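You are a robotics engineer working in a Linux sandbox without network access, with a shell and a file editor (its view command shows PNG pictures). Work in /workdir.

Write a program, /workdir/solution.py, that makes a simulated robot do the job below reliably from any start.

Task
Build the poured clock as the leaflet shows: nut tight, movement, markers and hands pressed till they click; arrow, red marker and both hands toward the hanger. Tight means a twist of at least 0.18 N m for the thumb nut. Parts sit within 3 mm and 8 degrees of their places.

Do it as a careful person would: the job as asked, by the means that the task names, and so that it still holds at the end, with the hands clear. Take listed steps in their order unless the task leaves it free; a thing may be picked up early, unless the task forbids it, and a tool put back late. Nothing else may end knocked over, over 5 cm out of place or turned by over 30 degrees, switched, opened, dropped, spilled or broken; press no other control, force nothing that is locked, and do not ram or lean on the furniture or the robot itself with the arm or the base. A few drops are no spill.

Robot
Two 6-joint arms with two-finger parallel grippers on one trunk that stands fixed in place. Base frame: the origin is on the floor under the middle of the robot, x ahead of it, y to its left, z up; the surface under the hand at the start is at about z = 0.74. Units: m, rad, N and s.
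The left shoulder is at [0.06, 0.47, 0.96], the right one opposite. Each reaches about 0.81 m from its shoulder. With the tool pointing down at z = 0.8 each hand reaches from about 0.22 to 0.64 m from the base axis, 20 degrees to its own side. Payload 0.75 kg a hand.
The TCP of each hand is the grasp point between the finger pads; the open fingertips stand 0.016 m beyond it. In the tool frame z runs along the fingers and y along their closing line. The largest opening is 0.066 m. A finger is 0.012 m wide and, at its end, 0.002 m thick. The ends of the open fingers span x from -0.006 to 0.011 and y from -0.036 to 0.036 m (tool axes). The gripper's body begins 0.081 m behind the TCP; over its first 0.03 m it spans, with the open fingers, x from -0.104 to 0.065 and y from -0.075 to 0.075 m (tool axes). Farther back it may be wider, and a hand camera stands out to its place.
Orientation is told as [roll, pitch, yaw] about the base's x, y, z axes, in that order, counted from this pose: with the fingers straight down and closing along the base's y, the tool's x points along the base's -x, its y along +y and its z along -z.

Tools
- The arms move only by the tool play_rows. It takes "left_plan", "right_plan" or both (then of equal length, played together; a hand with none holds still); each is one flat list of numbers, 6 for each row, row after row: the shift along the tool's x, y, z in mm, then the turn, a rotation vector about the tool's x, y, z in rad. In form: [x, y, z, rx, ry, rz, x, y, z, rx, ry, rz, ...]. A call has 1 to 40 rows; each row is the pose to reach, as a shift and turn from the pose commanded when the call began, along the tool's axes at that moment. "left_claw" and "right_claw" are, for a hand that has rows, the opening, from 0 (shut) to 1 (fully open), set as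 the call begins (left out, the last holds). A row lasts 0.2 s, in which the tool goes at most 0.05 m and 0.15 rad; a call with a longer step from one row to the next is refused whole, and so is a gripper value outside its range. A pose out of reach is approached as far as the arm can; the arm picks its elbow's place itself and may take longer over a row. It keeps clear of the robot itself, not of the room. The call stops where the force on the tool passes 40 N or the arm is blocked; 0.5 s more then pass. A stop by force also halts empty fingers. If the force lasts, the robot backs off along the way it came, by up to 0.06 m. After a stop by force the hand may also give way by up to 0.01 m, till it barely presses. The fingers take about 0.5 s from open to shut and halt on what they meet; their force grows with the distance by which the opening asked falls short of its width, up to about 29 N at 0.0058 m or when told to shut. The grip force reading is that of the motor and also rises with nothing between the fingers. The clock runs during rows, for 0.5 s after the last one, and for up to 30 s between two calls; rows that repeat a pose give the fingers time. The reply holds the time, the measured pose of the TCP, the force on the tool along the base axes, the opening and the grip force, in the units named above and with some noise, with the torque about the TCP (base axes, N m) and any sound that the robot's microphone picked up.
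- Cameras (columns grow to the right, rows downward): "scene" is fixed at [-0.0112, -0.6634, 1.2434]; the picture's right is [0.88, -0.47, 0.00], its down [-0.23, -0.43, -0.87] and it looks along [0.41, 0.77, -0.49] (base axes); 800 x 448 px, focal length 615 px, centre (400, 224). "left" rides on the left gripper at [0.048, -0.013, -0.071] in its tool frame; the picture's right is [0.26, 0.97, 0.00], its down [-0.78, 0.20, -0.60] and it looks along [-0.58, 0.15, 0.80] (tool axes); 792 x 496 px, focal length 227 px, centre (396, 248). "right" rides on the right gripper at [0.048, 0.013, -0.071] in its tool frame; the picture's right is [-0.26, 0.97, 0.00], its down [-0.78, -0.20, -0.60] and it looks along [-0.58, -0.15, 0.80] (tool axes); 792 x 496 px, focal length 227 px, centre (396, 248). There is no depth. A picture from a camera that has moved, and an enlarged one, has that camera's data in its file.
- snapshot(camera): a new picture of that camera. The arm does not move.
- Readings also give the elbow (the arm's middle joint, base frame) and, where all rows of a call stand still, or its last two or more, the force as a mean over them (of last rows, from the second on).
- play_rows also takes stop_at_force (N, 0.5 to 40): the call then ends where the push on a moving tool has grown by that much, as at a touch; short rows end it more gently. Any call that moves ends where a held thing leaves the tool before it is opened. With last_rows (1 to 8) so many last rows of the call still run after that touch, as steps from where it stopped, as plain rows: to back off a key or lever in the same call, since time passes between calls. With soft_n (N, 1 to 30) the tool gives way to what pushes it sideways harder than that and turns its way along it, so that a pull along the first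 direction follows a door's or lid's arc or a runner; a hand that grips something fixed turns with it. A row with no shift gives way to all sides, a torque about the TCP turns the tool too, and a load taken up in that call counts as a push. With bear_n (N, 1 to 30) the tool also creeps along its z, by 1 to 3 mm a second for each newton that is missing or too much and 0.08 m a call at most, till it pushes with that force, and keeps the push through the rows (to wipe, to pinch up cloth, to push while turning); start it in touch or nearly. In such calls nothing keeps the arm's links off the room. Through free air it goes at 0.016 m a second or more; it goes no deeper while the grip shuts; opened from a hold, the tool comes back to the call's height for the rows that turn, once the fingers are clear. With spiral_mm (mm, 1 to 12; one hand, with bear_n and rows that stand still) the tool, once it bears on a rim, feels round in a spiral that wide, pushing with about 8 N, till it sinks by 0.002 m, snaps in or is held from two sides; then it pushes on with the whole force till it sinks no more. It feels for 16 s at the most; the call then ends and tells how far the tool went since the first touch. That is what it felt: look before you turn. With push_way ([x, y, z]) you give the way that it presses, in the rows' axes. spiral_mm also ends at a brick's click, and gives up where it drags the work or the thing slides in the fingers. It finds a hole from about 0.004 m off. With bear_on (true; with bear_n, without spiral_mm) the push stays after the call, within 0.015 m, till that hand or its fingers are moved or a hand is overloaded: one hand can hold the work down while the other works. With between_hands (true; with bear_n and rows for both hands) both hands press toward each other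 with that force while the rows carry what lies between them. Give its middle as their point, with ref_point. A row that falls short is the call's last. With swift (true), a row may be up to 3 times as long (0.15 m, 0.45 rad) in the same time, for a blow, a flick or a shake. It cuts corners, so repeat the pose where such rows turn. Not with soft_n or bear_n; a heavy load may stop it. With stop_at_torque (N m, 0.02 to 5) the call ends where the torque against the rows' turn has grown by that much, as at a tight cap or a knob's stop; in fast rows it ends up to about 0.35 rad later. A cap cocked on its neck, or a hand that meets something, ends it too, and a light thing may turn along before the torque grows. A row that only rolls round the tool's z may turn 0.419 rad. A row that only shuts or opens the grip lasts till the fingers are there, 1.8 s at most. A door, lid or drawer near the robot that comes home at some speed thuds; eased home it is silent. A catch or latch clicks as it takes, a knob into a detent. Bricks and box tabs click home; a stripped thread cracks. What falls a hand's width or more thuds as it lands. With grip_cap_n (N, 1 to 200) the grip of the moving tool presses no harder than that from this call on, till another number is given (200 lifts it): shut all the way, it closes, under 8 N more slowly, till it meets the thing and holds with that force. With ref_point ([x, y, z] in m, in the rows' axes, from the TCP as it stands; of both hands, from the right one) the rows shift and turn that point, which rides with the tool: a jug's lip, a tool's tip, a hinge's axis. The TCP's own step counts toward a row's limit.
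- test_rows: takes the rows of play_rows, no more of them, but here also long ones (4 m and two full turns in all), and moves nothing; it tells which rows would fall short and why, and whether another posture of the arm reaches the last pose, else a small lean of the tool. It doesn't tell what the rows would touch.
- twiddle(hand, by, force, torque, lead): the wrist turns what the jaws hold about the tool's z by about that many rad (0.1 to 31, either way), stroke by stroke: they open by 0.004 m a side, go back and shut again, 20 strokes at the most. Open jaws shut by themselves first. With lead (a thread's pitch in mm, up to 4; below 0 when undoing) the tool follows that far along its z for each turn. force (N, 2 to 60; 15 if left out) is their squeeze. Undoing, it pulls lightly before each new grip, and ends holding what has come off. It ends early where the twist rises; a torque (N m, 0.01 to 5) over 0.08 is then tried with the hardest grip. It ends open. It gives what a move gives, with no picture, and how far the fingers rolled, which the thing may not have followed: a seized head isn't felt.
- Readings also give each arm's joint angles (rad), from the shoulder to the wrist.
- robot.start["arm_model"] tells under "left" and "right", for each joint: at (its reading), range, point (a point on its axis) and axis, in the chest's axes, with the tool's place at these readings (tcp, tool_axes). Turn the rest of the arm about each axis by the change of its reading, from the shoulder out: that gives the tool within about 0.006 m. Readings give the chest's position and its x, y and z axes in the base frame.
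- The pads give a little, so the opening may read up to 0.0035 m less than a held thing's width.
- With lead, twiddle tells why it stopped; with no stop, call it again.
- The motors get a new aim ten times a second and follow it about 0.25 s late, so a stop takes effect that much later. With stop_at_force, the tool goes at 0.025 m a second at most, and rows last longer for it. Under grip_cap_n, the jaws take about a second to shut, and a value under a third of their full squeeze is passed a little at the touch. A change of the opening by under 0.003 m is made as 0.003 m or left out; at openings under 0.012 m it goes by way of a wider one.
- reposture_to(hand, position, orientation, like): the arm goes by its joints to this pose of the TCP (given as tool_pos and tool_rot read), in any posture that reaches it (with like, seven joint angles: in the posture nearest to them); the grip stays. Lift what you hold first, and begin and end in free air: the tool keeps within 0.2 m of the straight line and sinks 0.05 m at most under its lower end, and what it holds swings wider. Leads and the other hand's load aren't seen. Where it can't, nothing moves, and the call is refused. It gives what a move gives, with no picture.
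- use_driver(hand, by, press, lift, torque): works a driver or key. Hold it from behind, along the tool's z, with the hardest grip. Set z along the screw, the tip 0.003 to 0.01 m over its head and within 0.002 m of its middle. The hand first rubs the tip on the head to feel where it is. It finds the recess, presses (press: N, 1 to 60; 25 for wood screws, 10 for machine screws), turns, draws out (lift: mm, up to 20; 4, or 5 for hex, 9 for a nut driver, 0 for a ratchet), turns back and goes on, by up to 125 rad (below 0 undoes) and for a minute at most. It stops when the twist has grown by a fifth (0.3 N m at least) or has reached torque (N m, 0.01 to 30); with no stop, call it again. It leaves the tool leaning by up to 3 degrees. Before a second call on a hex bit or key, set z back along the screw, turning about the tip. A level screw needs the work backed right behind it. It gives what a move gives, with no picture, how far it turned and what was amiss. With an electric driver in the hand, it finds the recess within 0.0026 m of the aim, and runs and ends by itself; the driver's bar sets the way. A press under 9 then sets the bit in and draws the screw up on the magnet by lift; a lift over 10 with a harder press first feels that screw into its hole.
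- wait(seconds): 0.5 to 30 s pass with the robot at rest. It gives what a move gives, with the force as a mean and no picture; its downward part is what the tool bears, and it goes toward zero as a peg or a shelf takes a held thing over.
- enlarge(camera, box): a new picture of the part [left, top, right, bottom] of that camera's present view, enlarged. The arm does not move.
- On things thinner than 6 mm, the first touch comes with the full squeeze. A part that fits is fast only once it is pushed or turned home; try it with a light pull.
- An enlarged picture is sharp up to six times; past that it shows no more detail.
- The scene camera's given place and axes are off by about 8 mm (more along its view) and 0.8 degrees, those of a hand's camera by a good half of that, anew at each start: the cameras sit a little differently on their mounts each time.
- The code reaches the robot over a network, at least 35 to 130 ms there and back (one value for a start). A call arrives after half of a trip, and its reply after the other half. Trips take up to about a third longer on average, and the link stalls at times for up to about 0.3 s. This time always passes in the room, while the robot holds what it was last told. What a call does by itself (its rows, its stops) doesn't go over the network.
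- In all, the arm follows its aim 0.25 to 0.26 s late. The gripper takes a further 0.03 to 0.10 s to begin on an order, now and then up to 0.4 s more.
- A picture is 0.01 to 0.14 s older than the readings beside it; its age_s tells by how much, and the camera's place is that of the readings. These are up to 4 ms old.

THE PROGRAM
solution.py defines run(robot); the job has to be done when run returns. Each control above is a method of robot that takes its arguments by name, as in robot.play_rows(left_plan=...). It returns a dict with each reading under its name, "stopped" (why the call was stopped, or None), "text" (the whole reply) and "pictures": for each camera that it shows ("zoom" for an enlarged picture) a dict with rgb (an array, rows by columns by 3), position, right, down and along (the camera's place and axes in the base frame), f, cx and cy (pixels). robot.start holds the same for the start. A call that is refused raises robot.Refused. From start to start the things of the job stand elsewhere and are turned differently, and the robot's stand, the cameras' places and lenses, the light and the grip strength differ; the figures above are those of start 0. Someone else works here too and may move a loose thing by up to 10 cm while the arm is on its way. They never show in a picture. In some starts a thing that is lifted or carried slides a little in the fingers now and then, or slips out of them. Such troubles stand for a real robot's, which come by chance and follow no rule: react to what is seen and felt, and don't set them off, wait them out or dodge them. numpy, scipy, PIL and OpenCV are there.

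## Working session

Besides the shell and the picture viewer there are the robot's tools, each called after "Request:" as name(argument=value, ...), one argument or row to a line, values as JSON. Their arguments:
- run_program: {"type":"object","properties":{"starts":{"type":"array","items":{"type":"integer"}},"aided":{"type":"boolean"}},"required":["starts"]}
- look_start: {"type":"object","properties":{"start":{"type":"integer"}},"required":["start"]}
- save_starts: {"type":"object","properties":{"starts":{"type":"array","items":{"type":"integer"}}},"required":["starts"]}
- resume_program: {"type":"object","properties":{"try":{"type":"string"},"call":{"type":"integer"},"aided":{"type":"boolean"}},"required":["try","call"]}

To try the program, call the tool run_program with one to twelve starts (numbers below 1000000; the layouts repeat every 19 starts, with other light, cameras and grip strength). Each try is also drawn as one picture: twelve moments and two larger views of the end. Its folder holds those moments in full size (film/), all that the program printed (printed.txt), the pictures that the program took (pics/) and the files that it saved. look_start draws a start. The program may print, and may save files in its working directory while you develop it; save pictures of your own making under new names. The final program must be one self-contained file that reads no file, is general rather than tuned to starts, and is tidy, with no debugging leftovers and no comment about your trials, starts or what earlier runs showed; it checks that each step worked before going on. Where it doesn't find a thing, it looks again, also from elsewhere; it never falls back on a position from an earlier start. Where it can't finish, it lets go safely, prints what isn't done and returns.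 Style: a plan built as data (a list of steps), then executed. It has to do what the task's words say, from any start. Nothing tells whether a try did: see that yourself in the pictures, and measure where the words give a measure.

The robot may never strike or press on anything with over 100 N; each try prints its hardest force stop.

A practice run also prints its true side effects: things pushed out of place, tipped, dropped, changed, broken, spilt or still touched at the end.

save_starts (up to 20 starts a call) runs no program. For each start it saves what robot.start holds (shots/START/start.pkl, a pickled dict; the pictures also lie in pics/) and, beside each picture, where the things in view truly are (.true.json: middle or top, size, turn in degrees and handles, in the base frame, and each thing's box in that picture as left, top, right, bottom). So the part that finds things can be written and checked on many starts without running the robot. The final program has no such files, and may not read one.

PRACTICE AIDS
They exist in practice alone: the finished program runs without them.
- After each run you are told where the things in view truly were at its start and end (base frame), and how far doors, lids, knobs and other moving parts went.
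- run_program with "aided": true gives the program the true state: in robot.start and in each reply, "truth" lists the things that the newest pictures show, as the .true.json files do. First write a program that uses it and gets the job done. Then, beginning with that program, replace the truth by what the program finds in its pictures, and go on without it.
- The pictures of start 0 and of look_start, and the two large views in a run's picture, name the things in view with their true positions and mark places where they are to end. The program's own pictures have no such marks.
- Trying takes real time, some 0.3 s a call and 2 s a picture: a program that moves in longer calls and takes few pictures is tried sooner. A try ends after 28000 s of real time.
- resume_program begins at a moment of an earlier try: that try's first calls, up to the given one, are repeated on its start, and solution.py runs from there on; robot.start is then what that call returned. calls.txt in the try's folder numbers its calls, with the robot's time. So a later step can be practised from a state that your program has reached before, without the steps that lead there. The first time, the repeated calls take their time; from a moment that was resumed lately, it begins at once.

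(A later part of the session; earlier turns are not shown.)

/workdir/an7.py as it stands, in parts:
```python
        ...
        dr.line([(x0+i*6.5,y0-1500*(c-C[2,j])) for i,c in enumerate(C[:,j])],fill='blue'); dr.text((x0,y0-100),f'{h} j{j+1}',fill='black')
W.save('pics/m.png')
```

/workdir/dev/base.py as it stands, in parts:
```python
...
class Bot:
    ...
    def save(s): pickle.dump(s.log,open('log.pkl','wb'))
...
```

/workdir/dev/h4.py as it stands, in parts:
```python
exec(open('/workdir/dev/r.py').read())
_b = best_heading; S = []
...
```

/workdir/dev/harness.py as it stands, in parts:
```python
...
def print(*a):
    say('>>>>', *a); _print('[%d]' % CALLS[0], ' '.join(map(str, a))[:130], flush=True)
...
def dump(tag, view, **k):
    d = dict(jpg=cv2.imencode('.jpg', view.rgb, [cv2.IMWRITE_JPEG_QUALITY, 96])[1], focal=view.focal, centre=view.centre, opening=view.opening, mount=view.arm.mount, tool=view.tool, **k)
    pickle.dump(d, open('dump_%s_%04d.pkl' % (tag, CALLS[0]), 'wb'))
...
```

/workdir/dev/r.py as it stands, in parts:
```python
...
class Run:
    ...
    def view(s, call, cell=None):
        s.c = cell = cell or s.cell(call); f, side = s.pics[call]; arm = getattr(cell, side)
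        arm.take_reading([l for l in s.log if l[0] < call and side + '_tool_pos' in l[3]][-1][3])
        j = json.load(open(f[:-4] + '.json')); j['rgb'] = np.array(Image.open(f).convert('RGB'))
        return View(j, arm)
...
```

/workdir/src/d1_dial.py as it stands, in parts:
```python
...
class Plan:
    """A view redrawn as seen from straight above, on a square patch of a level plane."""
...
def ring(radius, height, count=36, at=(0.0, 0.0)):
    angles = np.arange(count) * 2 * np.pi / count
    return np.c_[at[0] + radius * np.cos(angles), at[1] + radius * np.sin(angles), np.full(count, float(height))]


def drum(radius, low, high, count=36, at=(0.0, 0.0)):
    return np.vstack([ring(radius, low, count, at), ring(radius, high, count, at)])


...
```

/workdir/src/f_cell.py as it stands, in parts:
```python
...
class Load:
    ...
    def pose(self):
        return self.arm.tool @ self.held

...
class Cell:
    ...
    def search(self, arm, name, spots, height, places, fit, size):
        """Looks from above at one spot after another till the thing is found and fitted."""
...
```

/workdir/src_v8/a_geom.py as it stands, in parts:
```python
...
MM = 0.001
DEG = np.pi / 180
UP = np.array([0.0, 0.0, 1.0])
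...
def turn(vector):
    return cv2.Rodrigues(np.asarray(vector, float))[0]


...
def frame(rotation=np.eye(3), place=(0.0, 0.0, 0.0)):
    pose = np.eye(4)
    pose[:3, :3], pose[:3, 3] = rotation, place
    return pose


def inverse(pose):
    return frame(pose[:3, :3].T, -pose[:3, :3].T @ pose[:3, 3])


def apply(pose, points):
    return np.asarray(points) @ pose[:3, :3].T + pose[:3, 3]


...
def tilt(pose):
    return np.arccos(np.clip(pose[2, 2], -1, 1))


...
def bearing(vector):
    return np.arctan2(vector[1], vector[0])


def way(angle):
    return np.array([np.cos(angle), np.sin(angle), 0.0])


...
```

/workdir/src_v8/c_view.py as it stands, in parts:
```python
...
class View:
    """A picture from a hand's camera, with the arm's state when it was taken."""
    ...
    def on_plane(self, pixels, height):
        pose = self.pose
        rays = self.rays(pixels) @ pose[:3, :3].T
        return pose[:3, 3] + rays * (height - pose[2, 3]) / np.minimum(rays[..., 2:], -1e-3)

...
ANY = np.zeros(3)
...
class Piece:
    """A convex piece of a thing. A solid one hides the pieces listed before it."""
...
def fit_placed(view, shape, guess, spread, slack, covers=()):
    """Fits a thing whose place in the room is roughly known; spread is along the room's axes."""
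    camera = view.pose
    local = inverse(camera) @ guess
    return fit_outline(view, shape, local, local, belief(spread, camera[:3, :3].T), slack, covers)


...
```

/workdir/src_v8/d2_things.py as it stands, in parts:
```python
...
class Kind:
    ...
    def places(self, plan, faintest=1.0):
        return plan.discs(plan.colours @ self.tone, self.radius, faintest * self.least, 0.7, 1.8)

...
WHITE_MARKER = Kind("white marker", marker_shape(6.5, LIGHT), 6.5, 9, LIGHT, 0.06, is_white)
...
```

```bash
cd /workdir && grep -vE 'dial \[|lined|lower|push [0-9]|refit' runs/048_start53/log.txt | cut -c1-260 | sed -E 's/\(.white ma., //g; s/\(.(hour han|minute h)., [^)]*\),? ?//g' | head -120
```

```text
[327 0s] ==== STEP 13 press on the white marker at 10
[327 0s]    hold left pitch 20 first -60 last 0 cost 1.4
[331 465s]    located [352.6 -80.9 744.3] h-60.0 t0.0 moved [ 3.2  1.5 -1.2] | true hour marker [0.344, -0.082] h-179 t0 z[0.744, 0.755]
[334 468s]    take [-1.1  0.7 -0.2] mm [0.4 0.  0.2] deg F[-3.0, 3.5, -0.1] w11.8
[338 474s]    INJECTED LEAN 4.0 1961
[343 479s]    spot white marker None q0.23 | true hour marker [0.323, 0.144] h179 t88 z[0.77, 0.787]
[343 479s] >>>> press on the white marker at 10: the white marker is not in its place
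[345 482s]    recovered
[349 487s]    spot white marker None q0.10 | true hour marker [0.323, 0.144] h179 t88 z[0.77, 0.787]
[352 493s]    fallen white marker [333.4 150.8 762.9] h-151.3 t102.3 lean 1 q0.86 | true hour marker [0.323, 0.144] h179 t88 z[0.77, 0.787]
[352 493s]    fallen white marker None | true quarter marker [0.355, -0.005] h-179 t0 z[0.772, 0.783]
[352 493s]    fallen white marker None | true quarter marker [0.294, 0.139] h163 t0 z[0.772, 0.783]
[352 493s]    fallen white marker None | true quarter marker [0.355, -0.005] h-179 t0 z[0.772, 0.783]
[352 493s]    fallen white marker None | true quarter marker [0.355, -0.005] h-179 t0 z[0.772, 0.783]
[352 493s]    fallen white marker None | true quarter marker [0.355, -0.005] h-179 t0 z[0.772, 0.783]
[352 493s]    fallen white marker [337.4 143.9 780.3] h-21.2 t85.5 lean 177 q1.00 | true hour marker [0.323, 0.144] h179 t88 z[0.77, 0.787]
[352 493s]    fallen white marker None | true quarter marker [0.355, -0.005] h-179 t0 z[0.772, 0.783]
[352 493s]    fallen white marker None | true quarter marker [0.253, 0.036] h-160 t0 z[0.772, 0.783]
[352 493s]    fallen white marker None | true quarter marker [0.355, -0.005] h-179 t0 z[0.772, 0.783]
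[352 493s]    fallen white marker None | true hour marker [0.323, 0.144] h179 t88 z[0.77, 0.787]
[352 493s]    fallen white marker None | true quarter marker [0.253, 0.036] h-160 t0 z[0.772, 0.783]
[352 493s]    survey [0.342 0.145 0.744] [300, -134, 745, 0), 299, -82, 744, 0), 400, -185, 744, 0), 301, -238, 744, 0), 399, -13
[355 513s]    fallen white marker [327.7 145.1 777.4] h-14.1 t51.7 lean 3 q0.86 | true hour marker [0.323, 0.144] h179 t88 z[0.77, 0.787]
[359 518s]    take [-0.9  0.6  0.4] mm [0.2 0.2 0.1] deg F[-0.7, 1.4, -0.2] w14.0
[363 523s]    LIFTED OFF white marker [327.7 145.1 777.4] h-14.1 t51.7 lean 3 look -50
[366 529s]    fallen white marker [343.5 112.9 754.8] h-12.6 t97.9 lean 77 q0.76 | true hour marker [0.326, 0.108] h-173 t86 z[0.77, 0.787]
[366 529s]    fallen white marker None | true quarter marker [0.294, 0.139] h163 t0 z[0.772, 0.783]
[366 529s]    fallen white marker None | true quarter marker [0.355, -0.005] h-179 t0 z[0.772, 0.783]
[366 529s]    fallen white marker None | true hour marker [0.326, 0.108] h-173 t86 z[0.77, 0.787]
[366 529s]    fallen white marker None | true quarter marker [0.355, -0.005] h-179 t0 z[0.772, 0.783]
[366 529s]    fallen white marker None | true quarter marker [0.355, -0.005] h-179 t0 z[0.772, 0.783]
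[366 529s]    fallen white marker [330.1 108.8 779.9] h-161.7 t96.9 lean -1 q0.93 | true hour marker [0.326, 0.108] h-173 t86 z[0.77, 0.787]
[366 529s]    fallen white marker None | true quarter marker [0.253, 0.036] h-160 t0 z[0.772, 0.783]
[366 529s]    fallen white marker None | true hour marker [0.326, 0.108] h-173 t86 z[0.77, 0.787]
[366 529s]    fallen white marker None | true quarter marker [0.355, -0.005] h-179 t0 z[0.772, 0.783]
[366 529s]    fallen white marker None | true quarter marker [0.253, 0.036] h-160 t0 z[0.772, 0.783]
[366 529s]    fallen white marker None | true hour marker [0.326, 0.108] h-173 t86 z[0.77, 0.787]
[366 529s]    survey [0.3283 0.1121 0.744 ] [300, -134, 745, 0), 299, -82, 744, 0), 400, -185, 744, 0), 301, -238, 744, 0), 399, 
[369 551s]    fallen white marker [338.5 109.3 778.9] h54.7 t80.7 lean 176 q0.72 | true hour marker [0.326, 0.108] h-173 t86 z[0.77, 0.787]
[372 556s]    PUSHED OVER white marker [338.5 109.3 778.9] h54.7 t80.7
[375 564s]    fallen white marker [344.3 120.6 756. ] h-10.2 t84.3 lean -100 q0.79 | true hour marker [0.326, 0.108] h178 t88 z[0.77, 0.787]
[375 564s]    fallen white marker None | true quarter marker [0.294, 0.139] h163 t0 z[0.772, 0.783]
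[375 564s]    fallen white marker None | true quarter marker [0.355, -0.005] h-179 t0 z[0.772, 0.783]
[375 564s]    fallen white marker None | true hour marker [0.326, 0.108] h178 t88 z[0.77, 0.787]
[375 564s]    fallen white marker None | true hour marker [0.326, 0.108] h178 t88 z[0.77, 0.787]
[375 564s]    fallen white marker None | true quarter marker [0.355, -0.005] h-179 t0 z[0.772, 0.783]
[375 564s]    fallen white marker [332.1 109.5 776.5] h18.5 t58.2 lean -21 q0.90 | true hour marker [0.326, 0.108] h178 t88 z[0.77, 0.787]
[375 564s]    fallen white marker None | true quarter marker [0.355, -0.005] h-179 t0 z[0.772, 0.783]
[375 564s]    fallen white marker None | true hour marker [0.326, 0.108] h178 t88 z[0.77, 0.787]
[375 564s]    fallen white marker None | true quarter marker [0.355, -0.005] h-179 t0 z[0.772, 0.783]
[375 564s]    fallen white marker None | true hour marker [0.326, 0.108] h178 t88 z[0.77, 0.787]
[375 564s]    fallen white marker None | true quarter marker [0.253, 0.036] h-160 t0 z[0.772, 0.783]
[375 564s]    survey [0.3405 0.1091 0.744 ] [300, -134, 745, 0), 299, -82, 744, 0), 400, -185, 744, 0), 301, -238, 744, 0), 399, 
[378 584s]    fallen white marker [331.3 109.5 776.3] h-1.3 t49.1 lean -13 q0.89 | true hour marker [0.326, 0.108] h178 t88 z[0.77, 0.787]
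[383 590s]    take [0.1 0.8 0.2] mm [ 0.2  0.  -0.1] deg F[1.2, -0.9, -3.3] w27.0
[383 590s] >>>> press on the white marker at 10: the fingers missed what they were to take
[385 592s]    recovered
[389 597s]    spot white marker None q0.24 | true quarter marker [0.294, 0.139] h163 t0 z[0.772, 0.783]
[392 603s]    fallen white marker None | true quarter marker [0.294, 0.139] h163 t0 z[0.772, 0.783]
[392 603s]    fallen white marker None | true quarter marker [0.355, -0.005] h-179 t0 z[0.772, 0.783]
[392 603s]    fallen white marker None | true twelve marker [0.396, 0.097] h142 t0 z[0.772, 0.783]
[392 603s]    fallen white marker None | true quarter marker [0.355, -0.005] h-179 t0 z[0.772, 0.783]
[392 603s]    fallen white marker None | true quarter marker [0.294, 0.139] h163 t0 z[0.772, 0.783]
[392 603s]    fallen white marker None | true twelve marker [0.396, 0.097] h142 t0 z[0.772, 0.783]
[392 603s]    fallen white marker None | true quarter marker [0.294, 0.139] h163 t0 z[0.772, 0.783]
[392 603s]    fallen white marker None | true quarter marker [0.355, -0.005] h-179 t0 z[0.772, 0.783]
[392 603s]    fallen white marker None | true quarter marker [0.253, 0.036] h-160 t0 z[0.772, 0.783]
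[392 603s]    fallen white marker None | true quarter marker [0.253, 0.036] h-160 t0 z[0.772, 0.783]
[392 603s]    fallen white marker None | true quarter marker [0.355, -0.005] h-179 t0 z[0.772, 0.783]
[392 603s]    fallen white marker None | true quarter marker [0.253, 0.036] h-160 t0 z[0.772, 0.783]
[392 603s]    survey [0.3321 0.1095 0.744 ] [300, -134, 745, 0), 400, -185, 744, 0), 301, -238, 744, 0), 399, -133, 744, 0), 351,
[392 603s]    hold left pitch 16 first -100 last 0 cost 1.6
[396 626s]    located [302.6 -82.6 744.3] h-100.0 t0.0 moved [ 2.5 -0.6 -2.6] | true hour marker [0.294, -0.084] h-179 t0 z[0.744, 0.755]
[399 629s]    take [0.1 0.1 0.1] mm [ 0.  -0.  -0.2] deg F[-3.0, 5.5, 0.5] w12.0
[406 639s]     PECK white marker False
[410 642s]     PECK white marker True
[415 647s]    spot white marker [-0.7  0.1  2.6] mm [ 0.2 -0.1 -0.8] deg q0.93 | true hour marker [0.334, 0.144] h-78 t0 z[0.773, 0.785]
[415 647s]     PRESS ON left pitch 0 [341.  145.1 784.1]
[419 652s]    !! play_rows snap None
[420 653s] ==== STEP 14 press on the white marker at 8
[420 653s]    hold right pitch 20 first 110 last 80 cost 1.6
[423 660s]    located [ 299.3 -133.7  744.1] h110.0 t0.0 moved [-1.   1.  -1.6] | true hour marker [0.295, -0.136] h-179 t0 z[0.744, 0.755]
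[427 664s]    take [ 0.2  0.2 -0.5] mm [ 0.   0.2 -0.1] deg F[1.8, 1.3, 0.7] w11.8
[431 669s]    INJECTED LEAN 4.5 2061
[437 679s]    spot white marker None q0.34 | true hour marker [0.261, 0.102] h92 t86 z[0.77, 0.787]
[437 679s] >>>> press on the white marker at 8: the white marker is not in its place
[439 682s]    recovered
[443 687s]    spot white marker None q0.38 | true hour marker [0.261, 0.102] h92 t86 z[0.77, 0.787]
[446 693s]    fallen white marker None | true quarter marker [0.355, -0.005] h-179 t0 z[0.772, 0.783]
[446 693s]    fallen white marker None | true quarter marker [0.294, 0.138] h163 t0 z[0.772, 0.783]
[446 693s]    fallen white marker [273.2 112.4 749.2] h16.5 t49.3 lean -17 q0.79 | true hour marker [0.261, 0.102] h92 t86 z[0.77, 0.787]
[446 693s]    fallen white marker None | true quarter marker [0.253, 0.036] h-160 t0 z[0.772, 0.783]
[446 693s]    fallen white marker [362.8 158.5 754.5] h-83.5 t113.3 lean -159 q0.82 | true hour marker [0.334, 0.144] h-78 t0 z[0.772, 0.783]
[446 693s]    fallen white marker None | true hour marker [0.261, 0.102] h92 t86 z[0.77, 0.787]
[446 693s]    fallen white marker [269.8 100.5 775.6] h-2.5 t53.3 lean 91 q0.91 | true hour marker [0.261, 0.102] h92 t86 z[0.77, 0.787]
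[446 693s]    fallen white marker None | true hour marker [0.261, 0.102] h92 t86 z[0.77, 0.787]
[446 693s]    fallen white marker None | true quarter marker [0.355, -0.005] h-179 t0 z[0.772, 0.783]
[446 693s]    fallen white marker None | true quarter marker [0.253, 0.036] h-160 t0 z[0.772, 0.783]
[446 693s]    fallen white marker None | true quarter marker [0.355, -0.005] h-179 t0 z[0.772, 0.783]
[446 693s]    fallen white marker None | true quarter marker [0.253, 0.036] h-160 t0 z[0.772, 0.783]
[446 693s]    survey [0.2702 0.1141 0.744 ] [400, -185, 744, 0), 301, -238, 744, 0), 399, -133, 744, 0), 351, -237, 744, 0), 350,
[449 714s]    fallen white marker [268.5 107.5 778.9] h-8.3 t82.1 lean -98 q0.76 | true hour marker [0.261, 0.102] h92 t86 z[0.77, 0.787]
[452 720s]    PUSHED OVER white marker [268.5 107.5 778.9] h-8.3 t82.1
[455 726s]    fallen white marker None | true quarter marker [0.294, 0.138] h163 t0 z[0.772, 0.783]
[455 726s]    fallen white marker [279.9 111.2 754.9] h40.5 t75.4 lean -180 q0.84 | true hour marker [0.261, 0.102] h92 t86 z[0.77, 0.787]
[455 726s]    fallen white marker None | true quarter marker [0.355, -0.005] h-179 t0 z[0.772, 0.783]
[455 726s]    fallen white marker None | true quarter marker [0.253, 0.036] h-160 t0 z[0.772, 0.783]
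[455 726s]    fallen white marker [360.5 160.3 749. ] h-5.1 t38.5 lean -124 q0.85 | true hour marker [0.334, 0.144] h-78 t0 z[0.772, 0.783]
[455 726s]    fallen white marker None | true hour marker [0.261, 0.102] h92 t86 z[0.77, 0.787]
[455 726s]    fallen white marker [269.9 100.9 775. ] h-4.9 t50.5 lean 91 q0.93 | true hour marker [0.261, 0.102] h92 t86 z[0.77, 0.787]
[455 726s]    fallen white marker None | true hour marker [0.261, 0.102] h92 t86 z[0.77, 0.787]
[455 726s]    fallen white marker None | true quarter marker [0.253, 0.036] h-160 t0 z[0.772, 0.783]
[455 726s]    fallen white marker None | true quarter marker [0.355, -0.005] h-179 t0 z[0.772, 0.783]
[455 726s]    fallen white marker None | true quarter marker [0.355, -0.005] h-179 t0 z[0.772, 0.783]
[455 726s]    fallen white marker None | true quarter marker [0.253, 0.036] h-160 t0 z[0.772, 0.783]
[455 726s]    survey [0.2688 0.1095 0.744 ] [400, -185, 744, 0), 301, -238, 744, 0), 399, -133, 744, 0), 351, -237, 744, 0), 350,
[458 746s]    fallen white marker [268.9 107.3 779.4] h-7.6 t81.8 lean -99 q0.84 | true hour marker [0.261, 0.102] h92 t86 z[0.77, 0.787]
[461 752s]    PUSHED OVER white marker [268.9 107.3 779.4] h-7.6 t81.8
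[464 758s]    fallen white marker None | true quarter marker [0.294, 0.138] h163 t0 z[0.772, 0.783]
[464 758s]    fallen white marker None | true quarter marker [0.355, -0.005] h-179 t0 z[0.772, 0.783]
```

```bash
cd /workdir && cat > dev/t.py <<'EOF'
exec(open('/workdir/dev/r.py').read())
R = Run('048_start53')
calls = [int(m) for m in re.findall(r'\[(\d+) \d+s\]\s+fallen[^\n]*\n(?!\[\d+ \d+s\]\s+(?:fallen|survey))', R.text)]
print(calls)
ims = []
for c in calls:
    if c in R.pics:
        im = np.array(Image.open(R.pics[c][0]).convert('RGB'))[100:400, 230:560].copy(); cv2.putText(im, str(c), (3, 15), 0, 0.5, (255, 0, 255)); ims.append(im)
ims += [ims[0] * 0] * (-len(ims) % 5)
Image.fromarray(np.vstack([np.hstack(ims[i:i + 5]) for i in range(0, len(ims), 5)])).save('pics/m.png')
EOF
python3 dev/t.py; grep -hE ">>>>" runs/0[34]*_start*/log.txt | grep -v 048_ | sed -E 's/.*>>>> //; s/ at [0-9]+//' | grep -v 'end; sim' | sort | uniq -c | sort -rn | head -40
```

```text
[355, 369, 378, 449, 458, 467, 476, 493, 503, 511, 580, 590, 599, 612, 629, 638, 647, 655, 672, 685, 698, 710, 723, 735, 742, 751, 759, 774, 786, 798]
     27 The clock is built.
     17 press on the hour hand: the hour hand had to be turned
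     13 slip on the thumb nut: no thumb nut is to be found
     13 press on the white marker: the white marker is no longer where it was
      9 slip on the washer: the fingers meet something on their way down
      8 press the movement into the case: the movement does not click home
      8 press the movement into the case: injected drop
      7 slip on the washer: injected drop
      7 press the movement into the case: the movement is no longer where it was
      7 lay the dial on the case: the fingers missed what they were to take
      7 lay the dial on the case: injected drop
      6 slip on the thumb nut: injected drop
      4 slip on the thumb nut: the thumb nut is no longer where it was
      4 press on the white marker: the white marker has fallen over
      4 press on the white marker: the white marker does not sit right in the fingers
      4 press on the red marker: the fingers meet something on their way down
      4 lay the dial on the case: the fingers meet something on their way down
      3 press the movement into the case: the movement is not to be found
      3 press on the white marker: the white marker is not in its place
      3 press on the white marker: the right arm cannot look there
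      3 press on the minute hand: the minute hand had to be turned
      3 lay the dial on the case: stopped in row 11 (left hand): the held thing left the tool; the commanded pose is now the measured one
      3 Not done: lay the dial on the case; bring the arms into line; slip on the washer; slip on the thumb nut; tighten the thumb nut; press on the red marker; press on the brass marker; press on the brass marker at 6; press on the brass marker at 3; press on the white marker at 10; press on the white marker at 8; press on the white marker at 11; press on the white marker at 7; press on the white marker at 1; press on the white marker at 5; press on the white marker at 2; press on the white marker at 4; press on the hour hand; press on the minute hand
      2 slip on the washer: the fingers missed what they were to take
      2 set the case ready: the case is no longer where it was
      2 press on the minute hand: the minute hand is no longer where it was
      2 nut: resumed
      2 lay the dial on the case: stopped in row 5 (left hand): the held thing left the tool; the commanded pose is now the measured one
      2 Not done: slip on the thumb nut; tighten the thumb nut; press on the red marker; press on the brass marker; press on the brass marker at 6; press on the brass marker at 3; press on the white marker at 10; press on the white marker at 8; press on the white marker at 11; press on the white marker at 7; press on the white marker at 1; press on the white marker at 5; press on the white marker at 2; press on the white marker at 4; press on the hour hand; press on the minute hand
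      1 tighten the thumb nut: the fingers missed the nut
      1 the movement could not be put back: stopped in row 8 (left hand): the held thing left the tool; the commanded pose is now the measured one
      1 slip on the washer: the rubber washer is not on the spindle
      1 slip on the thumb nut: the fingers missed what they were to take
      1 slip on the thumb nut: stopped in row 8 (right hand): the held thing left the tool; the commanded pose is now the measured one
      1 slip on the thumb nut: stopped in row 6 (right hand): the held thing left the tool; the commanded pose is now the measured one
      1 slip on the thumb nut: stopped in row 5 (right hand): the held thing left the tool; the commanded pose is now the measured one
      1 set the case ready: stopped in row 7 (left hand): the held thing left the tool; the commanded pose is now the measured one
      1 set the case ready: stopped in row 5 (left hand): the held thing left the tool; the commanded pose is now the measured one
      1 press the movement into the case: the movement does not find its seat
      1 press the movement into the case: stopped in row 5 (left hand): the held thing left the tool; the commanded pose is now the measured one
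```

View /workdir/pics/m.png

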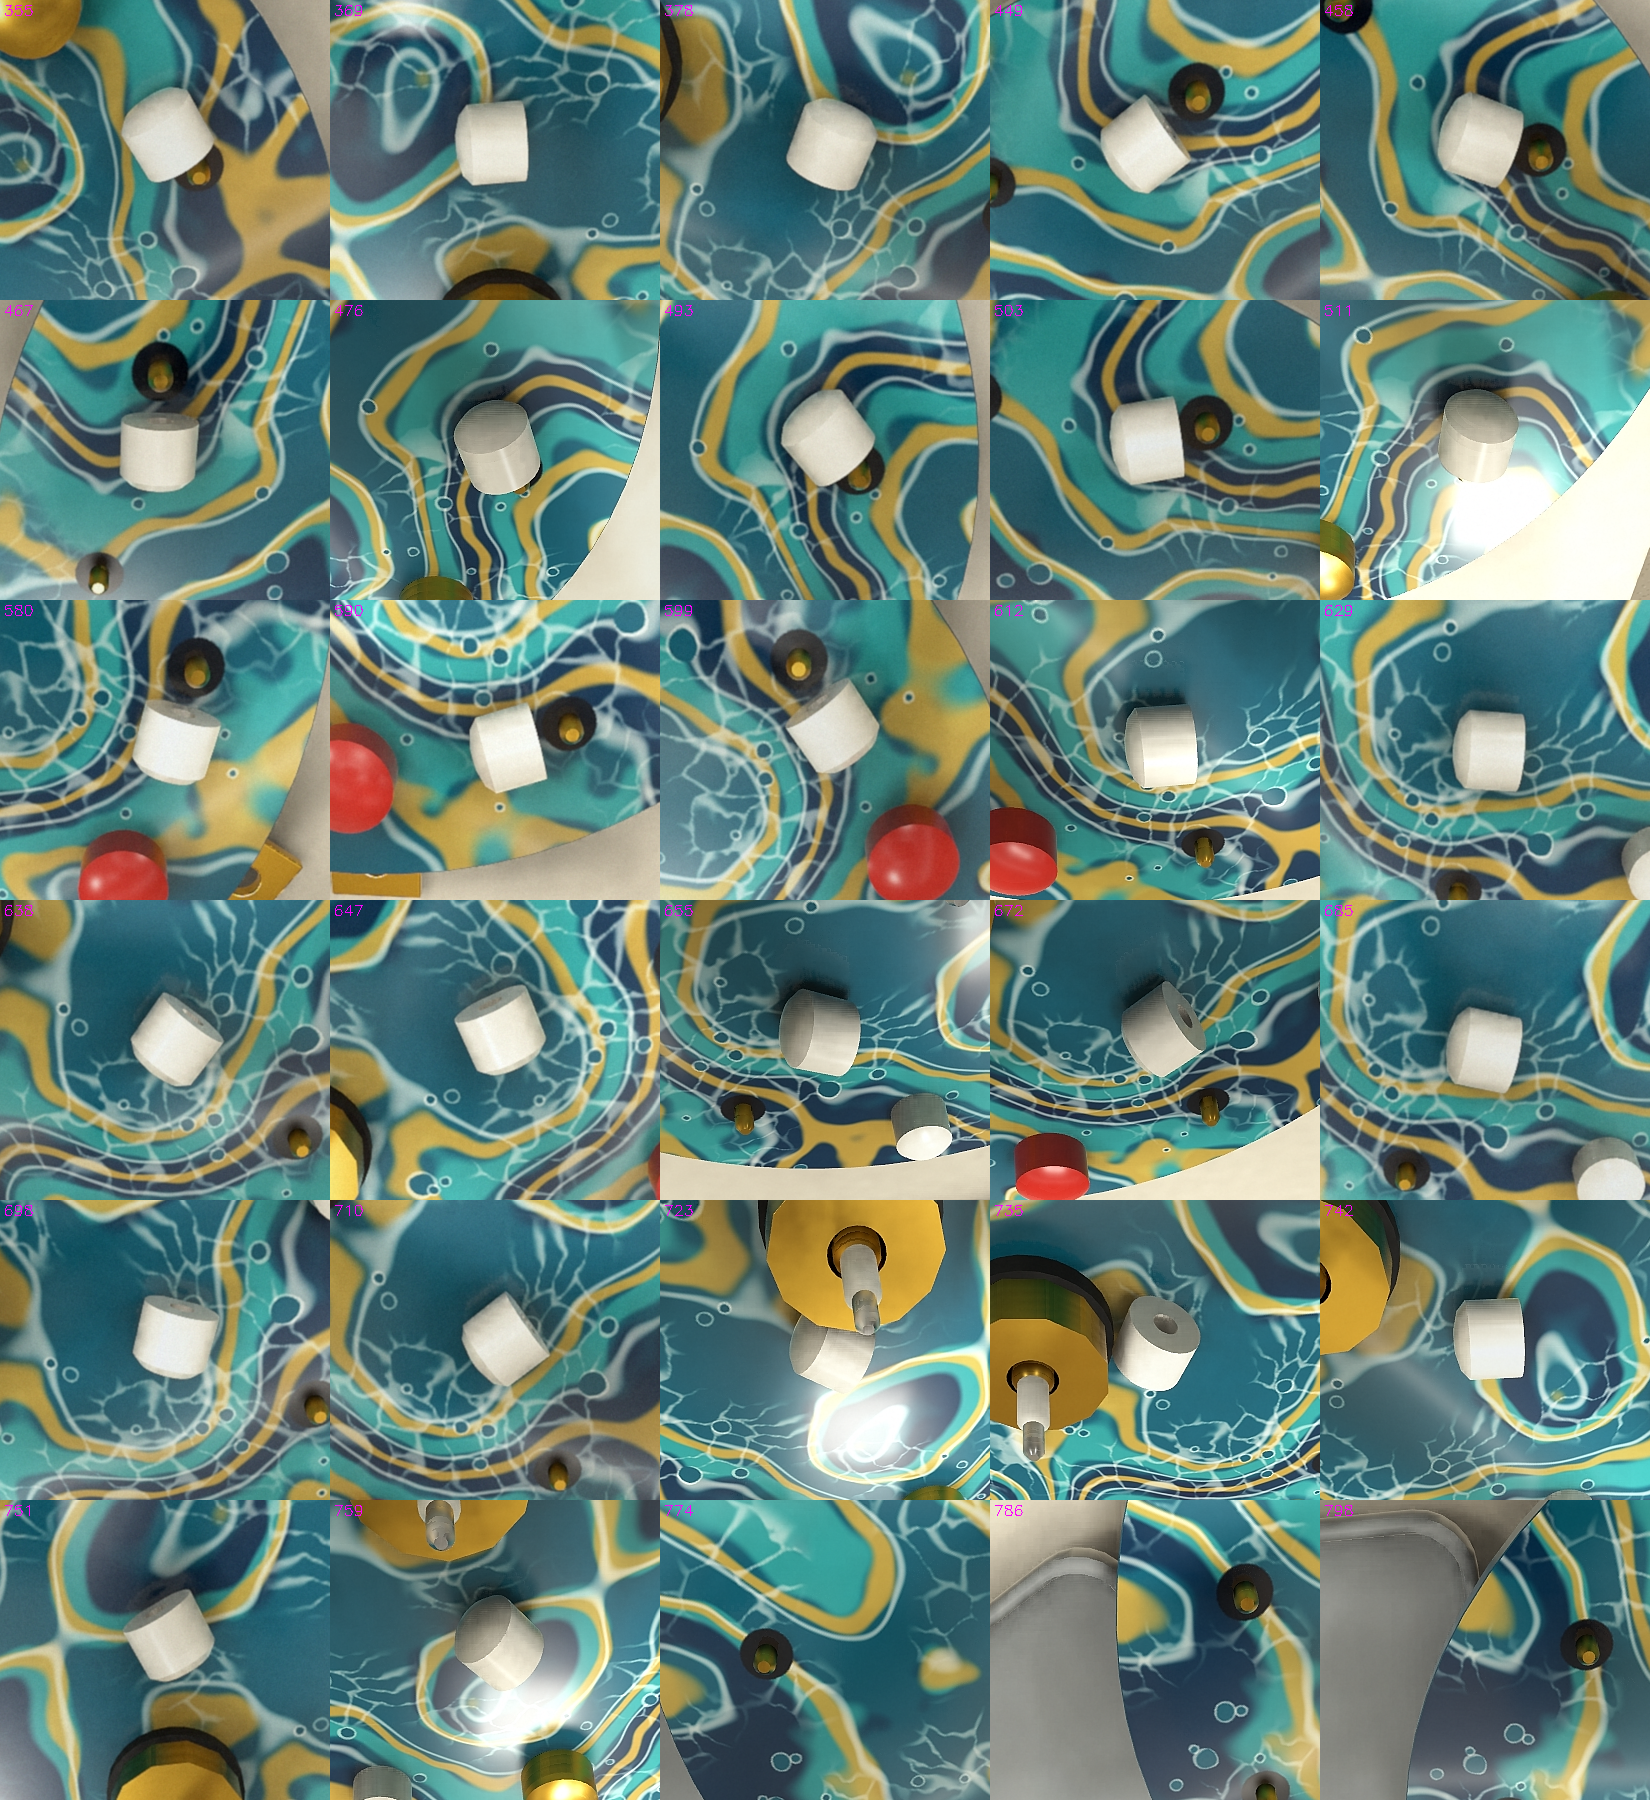

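```bash
cd /workdir && grep -HE ">>>>.*(marker|hand|washer|nut).*(sit right|left the tool|not in its place|fallen over|not on the spindle)" runs/0[234]*_start*/log.txt | grep -v 048_ | cut -c6-170; grep -HE "TIPPED BACK" runs/0[234]*_start*/log.txt | cut -c6-200 | head -40; grep -H "" runs/047_start*/printed.txt | grep -v 'start72' | cut -c10-150 | grep -v built | head -50
```

```text
031_start19/log.txt:[106 128s] >>>> lay the dial on the case: stopped in row 11 (left hand): the held thing left the tool; the commanded pose is now the measured one
031_start23/log.txt:[77 99s] >>>> lay the dial on the case: stopped in row 6 (left hand): the held thing left the tool; the commanded pose is now the measured one
031_start23/log.txt:[94 117s] >>>> lay the dial on the case: stopped in row 3 (left hand): the held thing left the tool; the commanded pose is now the measured one
031_start24/log.txt:[121 165s] >>>> slip on the thumb nut: stopped in row 8 (right hand): the held thing left the tool; the commanded pose is now the measured one
031_start26/log.txt:[84 102s] >>>> lay the dial on the case: stopped in row 5 (left hand): the held thing left the tool; the commanded pose is now the measured one
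031_start27/log.txt:[29 40s] >>>> set the case ready: stopped in row 5 (left hand): the held thing left the tool; the commanded pose is now the measured one
031_start27/log.txt:[385 474s] >>>> press on the white marker at 1: the white marker does not sit right in the fingers
031_start27/log.txt:[404 504s] >>>> press on the white marker at 1: the white marker does not sit right in the fingers
031_start27/log.txt:[502 631s] >>>> press on the white marker at 2: the white marker does not sit right in the fingers
031_start27/log.txt:[523 663s] >>>> press on the white marker at 2: the white marker does not sit right in the fingers
034_start1/log.txt:[140 177s] >>>> lay the dial on the case: stopped in row 2 (left hand): the held thing left the tool; the commanded pose is now the measured one
034_start11/log.txt:[187 232s] >>>> lay the dial on the case: stopped in row 11 (left hand): the held thing left the tool; the commanded pose is now the measured one
034_start14/log.txt:[229 313s] >>>> slip on the washer: the rubber washer is not on the spindle
034_start6/log.txt:[182 215s] >>>> lay the dial on the case: stopped in row 1 (left hand): the held thing left the tool; the commanded pose is now the measured one
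034_start9/log.txt:[29 42s] >>>> set the case ready: stopped in row 7 (left hand): the held thing left the tool; the commanded pose is now the measured one
034_start9/log.txt:[87 107s] >>>> press the movement into the case: stopped in row 5 (left hand): the held thing left the tool; the commanded pose is now the measure
034_start9/log.txt:[243 316s] >>>> slip on the thumb nut: stopped in row 6 (right hand): the held thing left the tool; the commanded pose is now the measured one
037_start40/log.txt:[413 461s] >>>> lay the dial on the case: stopped in row 5 (left hand): the held thing left the tool; the commanded pose is now the measured one
037_start41/log.txt:[214 234s] >>>> press the movement into the case: stopped in row 1 (left hand): the held thing left the tool; the commanded pose is now the measu
037_start44/log.txt:[85 110s] >>>> lay the dial on the case: stopped in row 10 (left hand): the held thing left the tool; the commanded pose is now the measured one
037_start46/log.txt:[149 180s] >>>> slip on the thumb nut: stopped in row 5 (right hand): the held thing left the tool; the commanded pose is now the measured one
038_start40/log.txt:[88 120s] >>>> the movement could not be put back: stopped in row 8 (left hand): the held thing left the tool; the commanded pose is now the meas
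042_start57/log.txt:[73 91s] >>>> lay the dial on the case: stopped in row 11 (left hand): the held thing left the tool; the commanded pose is now the measured one
042_start57/log.txt:[118 142s] >>>> lay the dial on the case: stopped in row 4 (left hand): the held thing left the tool; the commanded pose is now the measured one
035_start9/log.txt:[294 398s]    TIPPED BACK thumb nut [ 618.1 -137.3  752.7] h-6.0 t89.6 | true thumb nut [0.612, -0.123] h89 t90 z[0.735, 0.769]
035_start9/log.txt:[305 418s]    TIPPED BACK thumb nut [ 619.  -117.6  752.6] h0.3 t90.7 | true thumb nut [0.616, -0.12] h79 t90 z[0.735, 0.769]
035_start9/log.txt:[325 458s]    TIPPED BACK thumb nut [ 622.3 -115.5  753.3] h-10.3 t90.0 | true thumb nut [0.613, -0.137] h148 t0 z[0.74, 0.749]
036_start3/log.txt:[243 341s]    TIPPED BACK thumb nut [412.  -16.  753.9] h-0.0 t87.5 | true thumb nut [0.409, -0.034] h-61 t0 z[0.74, 0.749]
037_start46/log.txt:[170 210s]    TIPPED BACK thumb nut [634.3 -57.7 751.6] h4.4 t90.2 | true thumb nut [0.64, -0.08] h-14 t0 z[0.74, 0.749]
start64/printed.txt:tighten the thumb nut: the nut slides out of the fingers
start65/printed.txt:press on the hour hand: the hour hand has turned in the fingers
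start65/printed.txt:press on the minute hand: the minute hand has turned in the fingers
start66/printed.txt:tighten the thumb nut: the nut slides out of the fingers
start67/printed.txt:lay the dial on the case: stopped in row 5 (left hand): the held thing left the tool; the commanded pose is now the measu
start67/printed.txt:press on the white marker at 7: the white marker is no longer where it was
start67/printed.txt:press on the hour hand: the hour hand has turned in the fingers
start67/printed.txt:press on the minute hand: the minute hand has turned in the fingers
start69/printed.txt:lay the dial on the case: stopped in row 4 (left hand): the held thing left the tool; the commanded pose is now the measu
start69/printed.txt:lay the dial on the case: stopped in row 31 (left hand): the arm was blocked (arm near the robot's body); the commanded p
start69/printed.txt:lay the dial on the case: the dial does not go over the spindle
start69/printed.txt:solution.py:584: RuntimeWarning: divide by zero encountered in log
start69/printed.txt:  if motion is None or agree.sum() < 6 or abs(np.log(length(motion[:, 0]))) > 0.3:
start69/printed.txt:lay the dial on the case: the dial does not go over the spindle
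start69/printed.txt:lay the dial on the case: the dial does not go over the spindle
start69/printed.txt:lay the dial on the case: the dial does not go over the spindle
start69/printed.txt:lay the dial on the case: the dial does not go over the spindle
start69/printed.txt:lay the dial on the case: the dial does not go over the spindle
start69/printed.txt:lay the dial on the case: the dial does not go over the spindle
start69/printed.txt:lay the dial on the case: stopped in row 17 (left hand): the held thing left the tool; the commanded pose is now the meas
start69/printed.txt:Not done: lay the dial on the case; bring the arms into line; slip on the washer; slip on the thumb nut; tighten the thum
start70/printed.txt:lay the dial on the case: stopped in row 5 (left hand): the held thing left the tool; the commanded pose is now the measu
start70/printed.txt:lay the dial on the case: stopped in row 5 (left hand): the held thing left the tool; the commanded pose is now the measu
start70/printed.txt:press on the white marker at 11: the white marker is no longer where it was
start70/printed.txt:press on the hour hand: the hour hand has turned in the fingers
```

```bash
cd /workdir && cat > dev/t.py <<'EOF'
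exec(open('/workdir/dev/r.py').read())
R = Run('048_start53')
calls = [355, 369, 378, 449, 458, 467, 476, 493, 503, 511, 580, 590, 599, 612, 629, 638, 647, 655, 672, 685, 698, 710, 735, 742, 751, 759]
V = {}
for c in calls:
    v = R.view(c); import copy; v.arm = copy.copy(v.arm)
    m = re.search(r'\[%d \d+s\]\s+fallen[^\n]*true hour marker \[([\d.]+), ([-\d.]+)\] h(-?\d+) t(\d+)' % c, R.text)
    mid = v.on_plane(v.centre * 0 + v.size / 2, 0.7785)
    pl = WHITE_MARKER.places(Plan(v, mid, 0.035, 1.25 * MM), 0.5)
    V[c] = (v, pl[0] if len(pl) else mid, m and [float(g) for g in m.groups()])
pickle.dump({c: (v.rgb, v.focal, v.centre, v.opening, v.pose, v.arm.mount, p, t) for c, (v, p, t) in V.items()}, open('dev/lying.pkl', 'wb'))
def hull(r, h, sag):
    return Piece(np.vstack([drum(r, 0, h)] + [ring(r * s, h + sag * (1 - s * s)) for s in (0.85, 0.65, 0.4, 0.1)]), ANY, marks=80)
for h, sag in ((9, 1.5), (9, 2), (9, 2.3), (8.5, 2.3), (8.5, 2.6), (9.4, 1.8)):
    out = []
    for c in (369, 503, 590, 612, 629, 742, 685, 458):
        v, p, t = V[c]; H = [hull(6.5, h, sag)]; fits = []
        for k in range(12):
            g = frame(turn(np.pi / 2 * way(k * np.pi / 6)), p) @ frame(place=-5 * MM * UP)
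            s = fit_placed(v, H, g, [5, 5, 4, 15, 15, 15], 4 * MM); fits.append(fit_placed(v, H, s.pose, [2, 2, 2, 5, 5, 5], 1.2 * MM))
        s = max(fits, key=lambda f: f.quality); out.append('%.2f t%.0f z%.1f' % (s.quality, tilt(s.pose) / DEG, apply(s.pose, 5 * MM * UP)[2] / MM))
    print(h, sag, ' | '.join(out))
EOF
python3 dev/t.py
```

```text
9 1.5 0.86 t104 z779.3 | 0.84 t100 z779.6 | 0.81 t97 z779.6 | 0.85 t104 z778.7 | 0.79 t79 z780.3 | 0.86 t103 z779.0 | 0.79 t79 z779.4 | 0.90 t117 z778.9
9 2 0.94 t101 z780.7 | 0.93 t97 z780.4 | 0.89 t82 z780.1 | 0.90 t83 z779.7 | 0.89 t82 z780.6 | 0.91 t101 z779.4 | 0.91 t83 z780.8 | 0.95 t116 z778.8
9 2.3 0.95 t100 z779.3 | 0.93 t95 z780.0 | 0.95 t84 z779.9 | 0.91 t101 z778.8 | 0.93 t84 z780.1 | 0.96 t85 z779.9 | 0.96 t84 z779.5 | 0.91 t115 z778.9
8.5 2.3 0.85 t79 z779.7 | 0.85 t100 z779.7 | 0.88 t96 z779.9 | 0.86 t104 z778.7 | 0.86 t110 z779.4 | 0.89 t104 z779.3 | 0.85 t79 z779.4 | 0.82 t119 z779.0
8.5 2.6 0.85 t82 z779.9 | 0.89 t96 z782.1 | 0.86 t95 z780.0 | 0.82 t82 z778.9 | 0.86 t107 z779.9 | 0.85 t82 z779.6 | 0.88 t81 z779.4 | 0.85 t81 z780.0
9.4 1.8 0.93 t84 z779.8 | 0.95 t95 z780.0 | 0.94 t92 z780.4 | 0.93 t100 z779.1 | 0.90 t84 z780.2 | 0.95 t99 z779.1 | 0.93 t84 z779.3 | 0.90 t84 z779.9
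```

```bash
cd /workdir && cat > dev/ly.py <<'EOF'
exec(open('/workdir/dev/r.py').read())
class FA:
    def __init__(s, pose, mount, opening): s.mount, s.opening, s.joints, s.t = mount, opening, None, pose @ inverse(mount)
    def tool_at(s, j): return s.t
def load(f):
    return {c: (View(dict(rgb=rgb, f=fo, cx=ce[0] + .5, cy=ce[1] + .5), FA(pose, mount, op)), p, t) for c, (rgb, fo, ce, op, pose, mount, p, t) in pickle.load(open(f, 'rb')).items()}
EOF
cat > dev/t.py <<'EOF'
exec(open('/workdir/dev/ly.py').read())
V = load('dev/lying.pkl')
def hull(r, h, sag, rr):
    return Piece(np.vstack([drum(r, 0, h)] + [ring(rr * r * np.cos(a), h + sag * np.sin(a)) for a in (0.3, 0.6, 0.9, 1.2, 1.45)]), ANY, marks=80)
for h, sag, rr in ((9, 2, 1), (9, 2, 0.97), (9, 2.2, 1), (9, 2.2, .95), (9, 2.4, 0.9)):
    out = []
    for c in (369, 503, 590, 612, 629, 742, 685, 458):
        v, p, t = V[c]; H = [hull(6.5, h, sag, rr)]; fits = []
        for k in range(12):
            g = frame(turn(np.pi / 2 * way(k * np.pi / 6)), p) @ frame(place=-5 * MM * UP)
            s = fit_placed(v, H, g, [5, 5, 4, 1, 1, 15], 4 * MM); fits.append(fit_placed(v, H, s.pose, [2, 2, 2, .3, .3, 5], 1.2 * MM))
        s = max(fits, key=lambda f: f.quality); out.append('%.2f t%.0f z%.1f' % (s.quality, tilt(s.pose) / DEG, apply(s.pose, 5 * MM * UP)[2] / MM))
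    print(h, sag, rr, ' | '.join(out))
H = [hull(6.5, 9, 2, 1)]
for c, (v, p, t) in V.items():
    rows = []
    for slant, n in ((0, 1), (30, 8), (90, 12), (180, 1)):
        fits = []
        for k in range(n):
            g = frame(turn(slant * DEG * way(k * 2 * np.pi / n)), p) @ frame(place=-5 * MM * UP)
            s = fit_placed(v, H, g, [5, 5, 4, 1, 1, 15], 4 * MM); fits.append(fit_placed(v, H, s.pose, [2, 2, 2, .5, .5, 5], 1.2 * MM))
        fits.sort(key=lambda f: -f.quality); s = fits[0]
        other = [f for f in fits if f.pose[:3, 2] @ s.pose[:3, 2] < 0.7][:1]
        rows.append('%.2f t%3.0f l%4.0f%s' % (s.quality, tilt(s.pose) / DEG, bearing(s.pose[:3, 2]) / DEG, ' (%.2f l%4.0f)' % (other[0].quality, bearing(other[0].pose[:3, 2]) / DEG) if other and slant == 90 else ''))
    print(c, ' | '.join(rows), t and t[2:])
EOF
time python3 dev/t.py
```

```text
9 2 1 0.75 t89 z779.4 | 0.72 t91 z779.7 | 0.84 t91 z779.9 | 0.60 t90 z773.5 | 0.79 t90 z779.7 | 0.81 t90 z779.4 | 0.76 t89 z778.9 | 0.66 t89 z779.3
9 2 0.97 0.72 t89 z779.3 | 0.69 t91 z779.7 | 0.88 t92 z779.9 | 0.66 t89 z784.8 | 0.72 t89 z779.8 | 0.76 t88 z779.5 | 0.74 t89 z778.9 | 0.69 t90 z779.4
9 2.2 1 0.74 t89 z779.4 | 0.90 t92 z779.9 | 0.94 t91 z779.7 | 0.68 t90 z783.9 | 0.75 t88 z780.4 | 0.75 t88 z779.3 | 0.75 t89 z779.0 | 0.84 t87 z780.0
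9 2.2 0.95 0.80 t88 z779.8 | 0.97 t93 z780.1 | 0.97 t91 z779.8 | 0.70 t90 z784.3 | 0.75 t88 z780.2 | 0.82 t87 z779.7 | 0.84 t88 z779.5 | 0.81 t87 z780.1
9 2.4 0.9 0.97 t87 z780.0 | 0.96 t87 z780.2 | 0.99 t91 z779.7 | 0.76 t89 z780.1 | 0.95 t88 z780.6 | 0.99 t87 z779.8 | 0.96 t88 z779.6 | 0.91 t88 z780.3
355 0.36 t  0 l 162 | 0.53 t 30 l 112 | 0.90 t 88 l 176 (0.76 l  -4) | 0.30 t180 l -82 [179.0, 88.0]
369 0.30 t  0 l-159 | 0.47 t 30 l -93 | 0.74 t 89 l 179 (0.59 l  -1) | 0.36 t180 l 141 [-173.0, 86.0]
378 0.35 t  0 l-105 | 0.49 t 30 l 122 | 0.93 t 88 l 174 (0.78 l  -6) | 0.29 t180 l  56 [178.0, 88.0]
449 0.28 t  1 l  53 | 0.51 t 30 l-119 | 0.82 t 89 l -97 (0.57 l  84) | 0.26 t180 l-126 [92.0, 86.0]
458 0.53 t  1 l -92 | 0.51 t 30 l-137 | 0.66 t 89 l -97 (0.66 l  84) | 0.51 t179 l  83 [92.0, 86.0]
467 0.38 t  1 l -27 | 0.61 t 30 l -95 | 0.82 t 89 l -98 (0.65 l  83) | 0.39 t179 l 158 [92.0, 86.0]
476 0.57 t  0 l  73 | 0.60 t 30 l  90 | 0.91 t 89 l-100 (0.88 l  81) | 0.57 t180 l -56 [85.0, 88.0]
493 0.33 t  0 l-117 | 0.54 t 30 l-164 | 0.88 t 90 l  84 (0.75 l -97) | 0.29 t180 l  30 [92.0, 86.0]
503 0.42 t  0 l-168 | 0.49 t 30 l  -6 | 0.74 t 89 l -96 (0.57 l  -5) | 0.41 t180 l-118 [92.0, 86.0]
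511 0.12 t  0 l  -0 | 0.17 t 30 l -93 | 0.20 t 90 l  34 (0.17 l-116) | 0.16 t180 l 159 [92.0, 86.0]
580 0.38 t  0 l-110 | 0.57 t 30 l -66 | 0.76 t 89 l -49 (0.65 l 131) | 0.31 t180 l  66 None
590 0.33 t  0 l 133 | 0.44 t 30 l  53 | 0.84 t 92 l -48 (0.62 l 132) | 0.35 t180 l -82 None
599 0.26 t  0 l 156 | 0.49 t 30 l-162 | 0.85 t 88 l -50 (0.66 l 130) | 0.36 t180 l -54 None
612 0.50 t  0 l -42 | 0.59 t 30 l  45 | 0.59 t 90 l  49 (0.57 l -49) | 0.47 t179 l 146 None
629 0.36 t  1 l 149 | 0.57 t 30 l  41 | 0.79 t 90 l -40 (0.60 l 141) | 0.40 t180 l -13 None
638 0.34 t  0 l  93 | 0.57 t 30 l  72 | 0.93 t 88 l -40 (0.65 l 140) | 0.35 t180 l -96 None
647 0.39 t  1 l  38 | 0.54 t 30 l -26 | 0.85 t 88 l -41 (0.65 l 139) | 0.33 t180 l-136 None
655 0.38 t  0 l -73 | 0.42 t 30 l -76 | 0.75 t 90 l 142 (0.45 l -65) | 0.34 t180 l-171 None
672 0.39 t  0 l 110 | 0.49 t 30 l  83 | 0.78 t 89 l -37 (0.50 l 122) | 0.35 t180 l  51 [-80.0, 0.0]
685 0.50 t  1 l 176 | 0.60 t 30 l  34 | 0.75 t 89 l -37 (0.64 l 143) | 0.50 t179 l  -1 [-80.0, 0.0]
698 0.31 t  0 l-102 | 0.56 t 30 l -45 | 0.78 t 89 l -38 (0.68 l 142) | 0.35 t180 l  73 [-80.0, 0.0]
710 0.33 t  0 l  95 | 0.53 t 30 l-152 | 0.90 t 89 l -38 (0.62 l 143) | 0.34 t179 l -81 [-80.0, 0.0]
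735 0.31 t  0 l -70 | 0.50 t 30 l  -8 | 0.39 t 90 l 152 (0.36 l  57) | 0.29 t179 l  89 [-76.0, 0.0]
742 0.47 t  0 l 174 | 0.53 t 30 l  43 | 0.80 t 90 l -43 (0.66 l 137) | 0.51 t180 l  41 None
751 0.34 t  0 l  66 | 0.50 t 30 l -37 | 0.88 t 88 l -46 (0.68 l 134) | 0.38 t180 l-136 [-76.0, 0.0]
759 0.50 t  0 l -36 | 0.81 t 31 l 178 | 0.91 t 90 l -45 (0.89 l 136) | 0.51 t180 l 104 None
real	0m29.328s
user	0m28.896s
sys	0m0.187s
```

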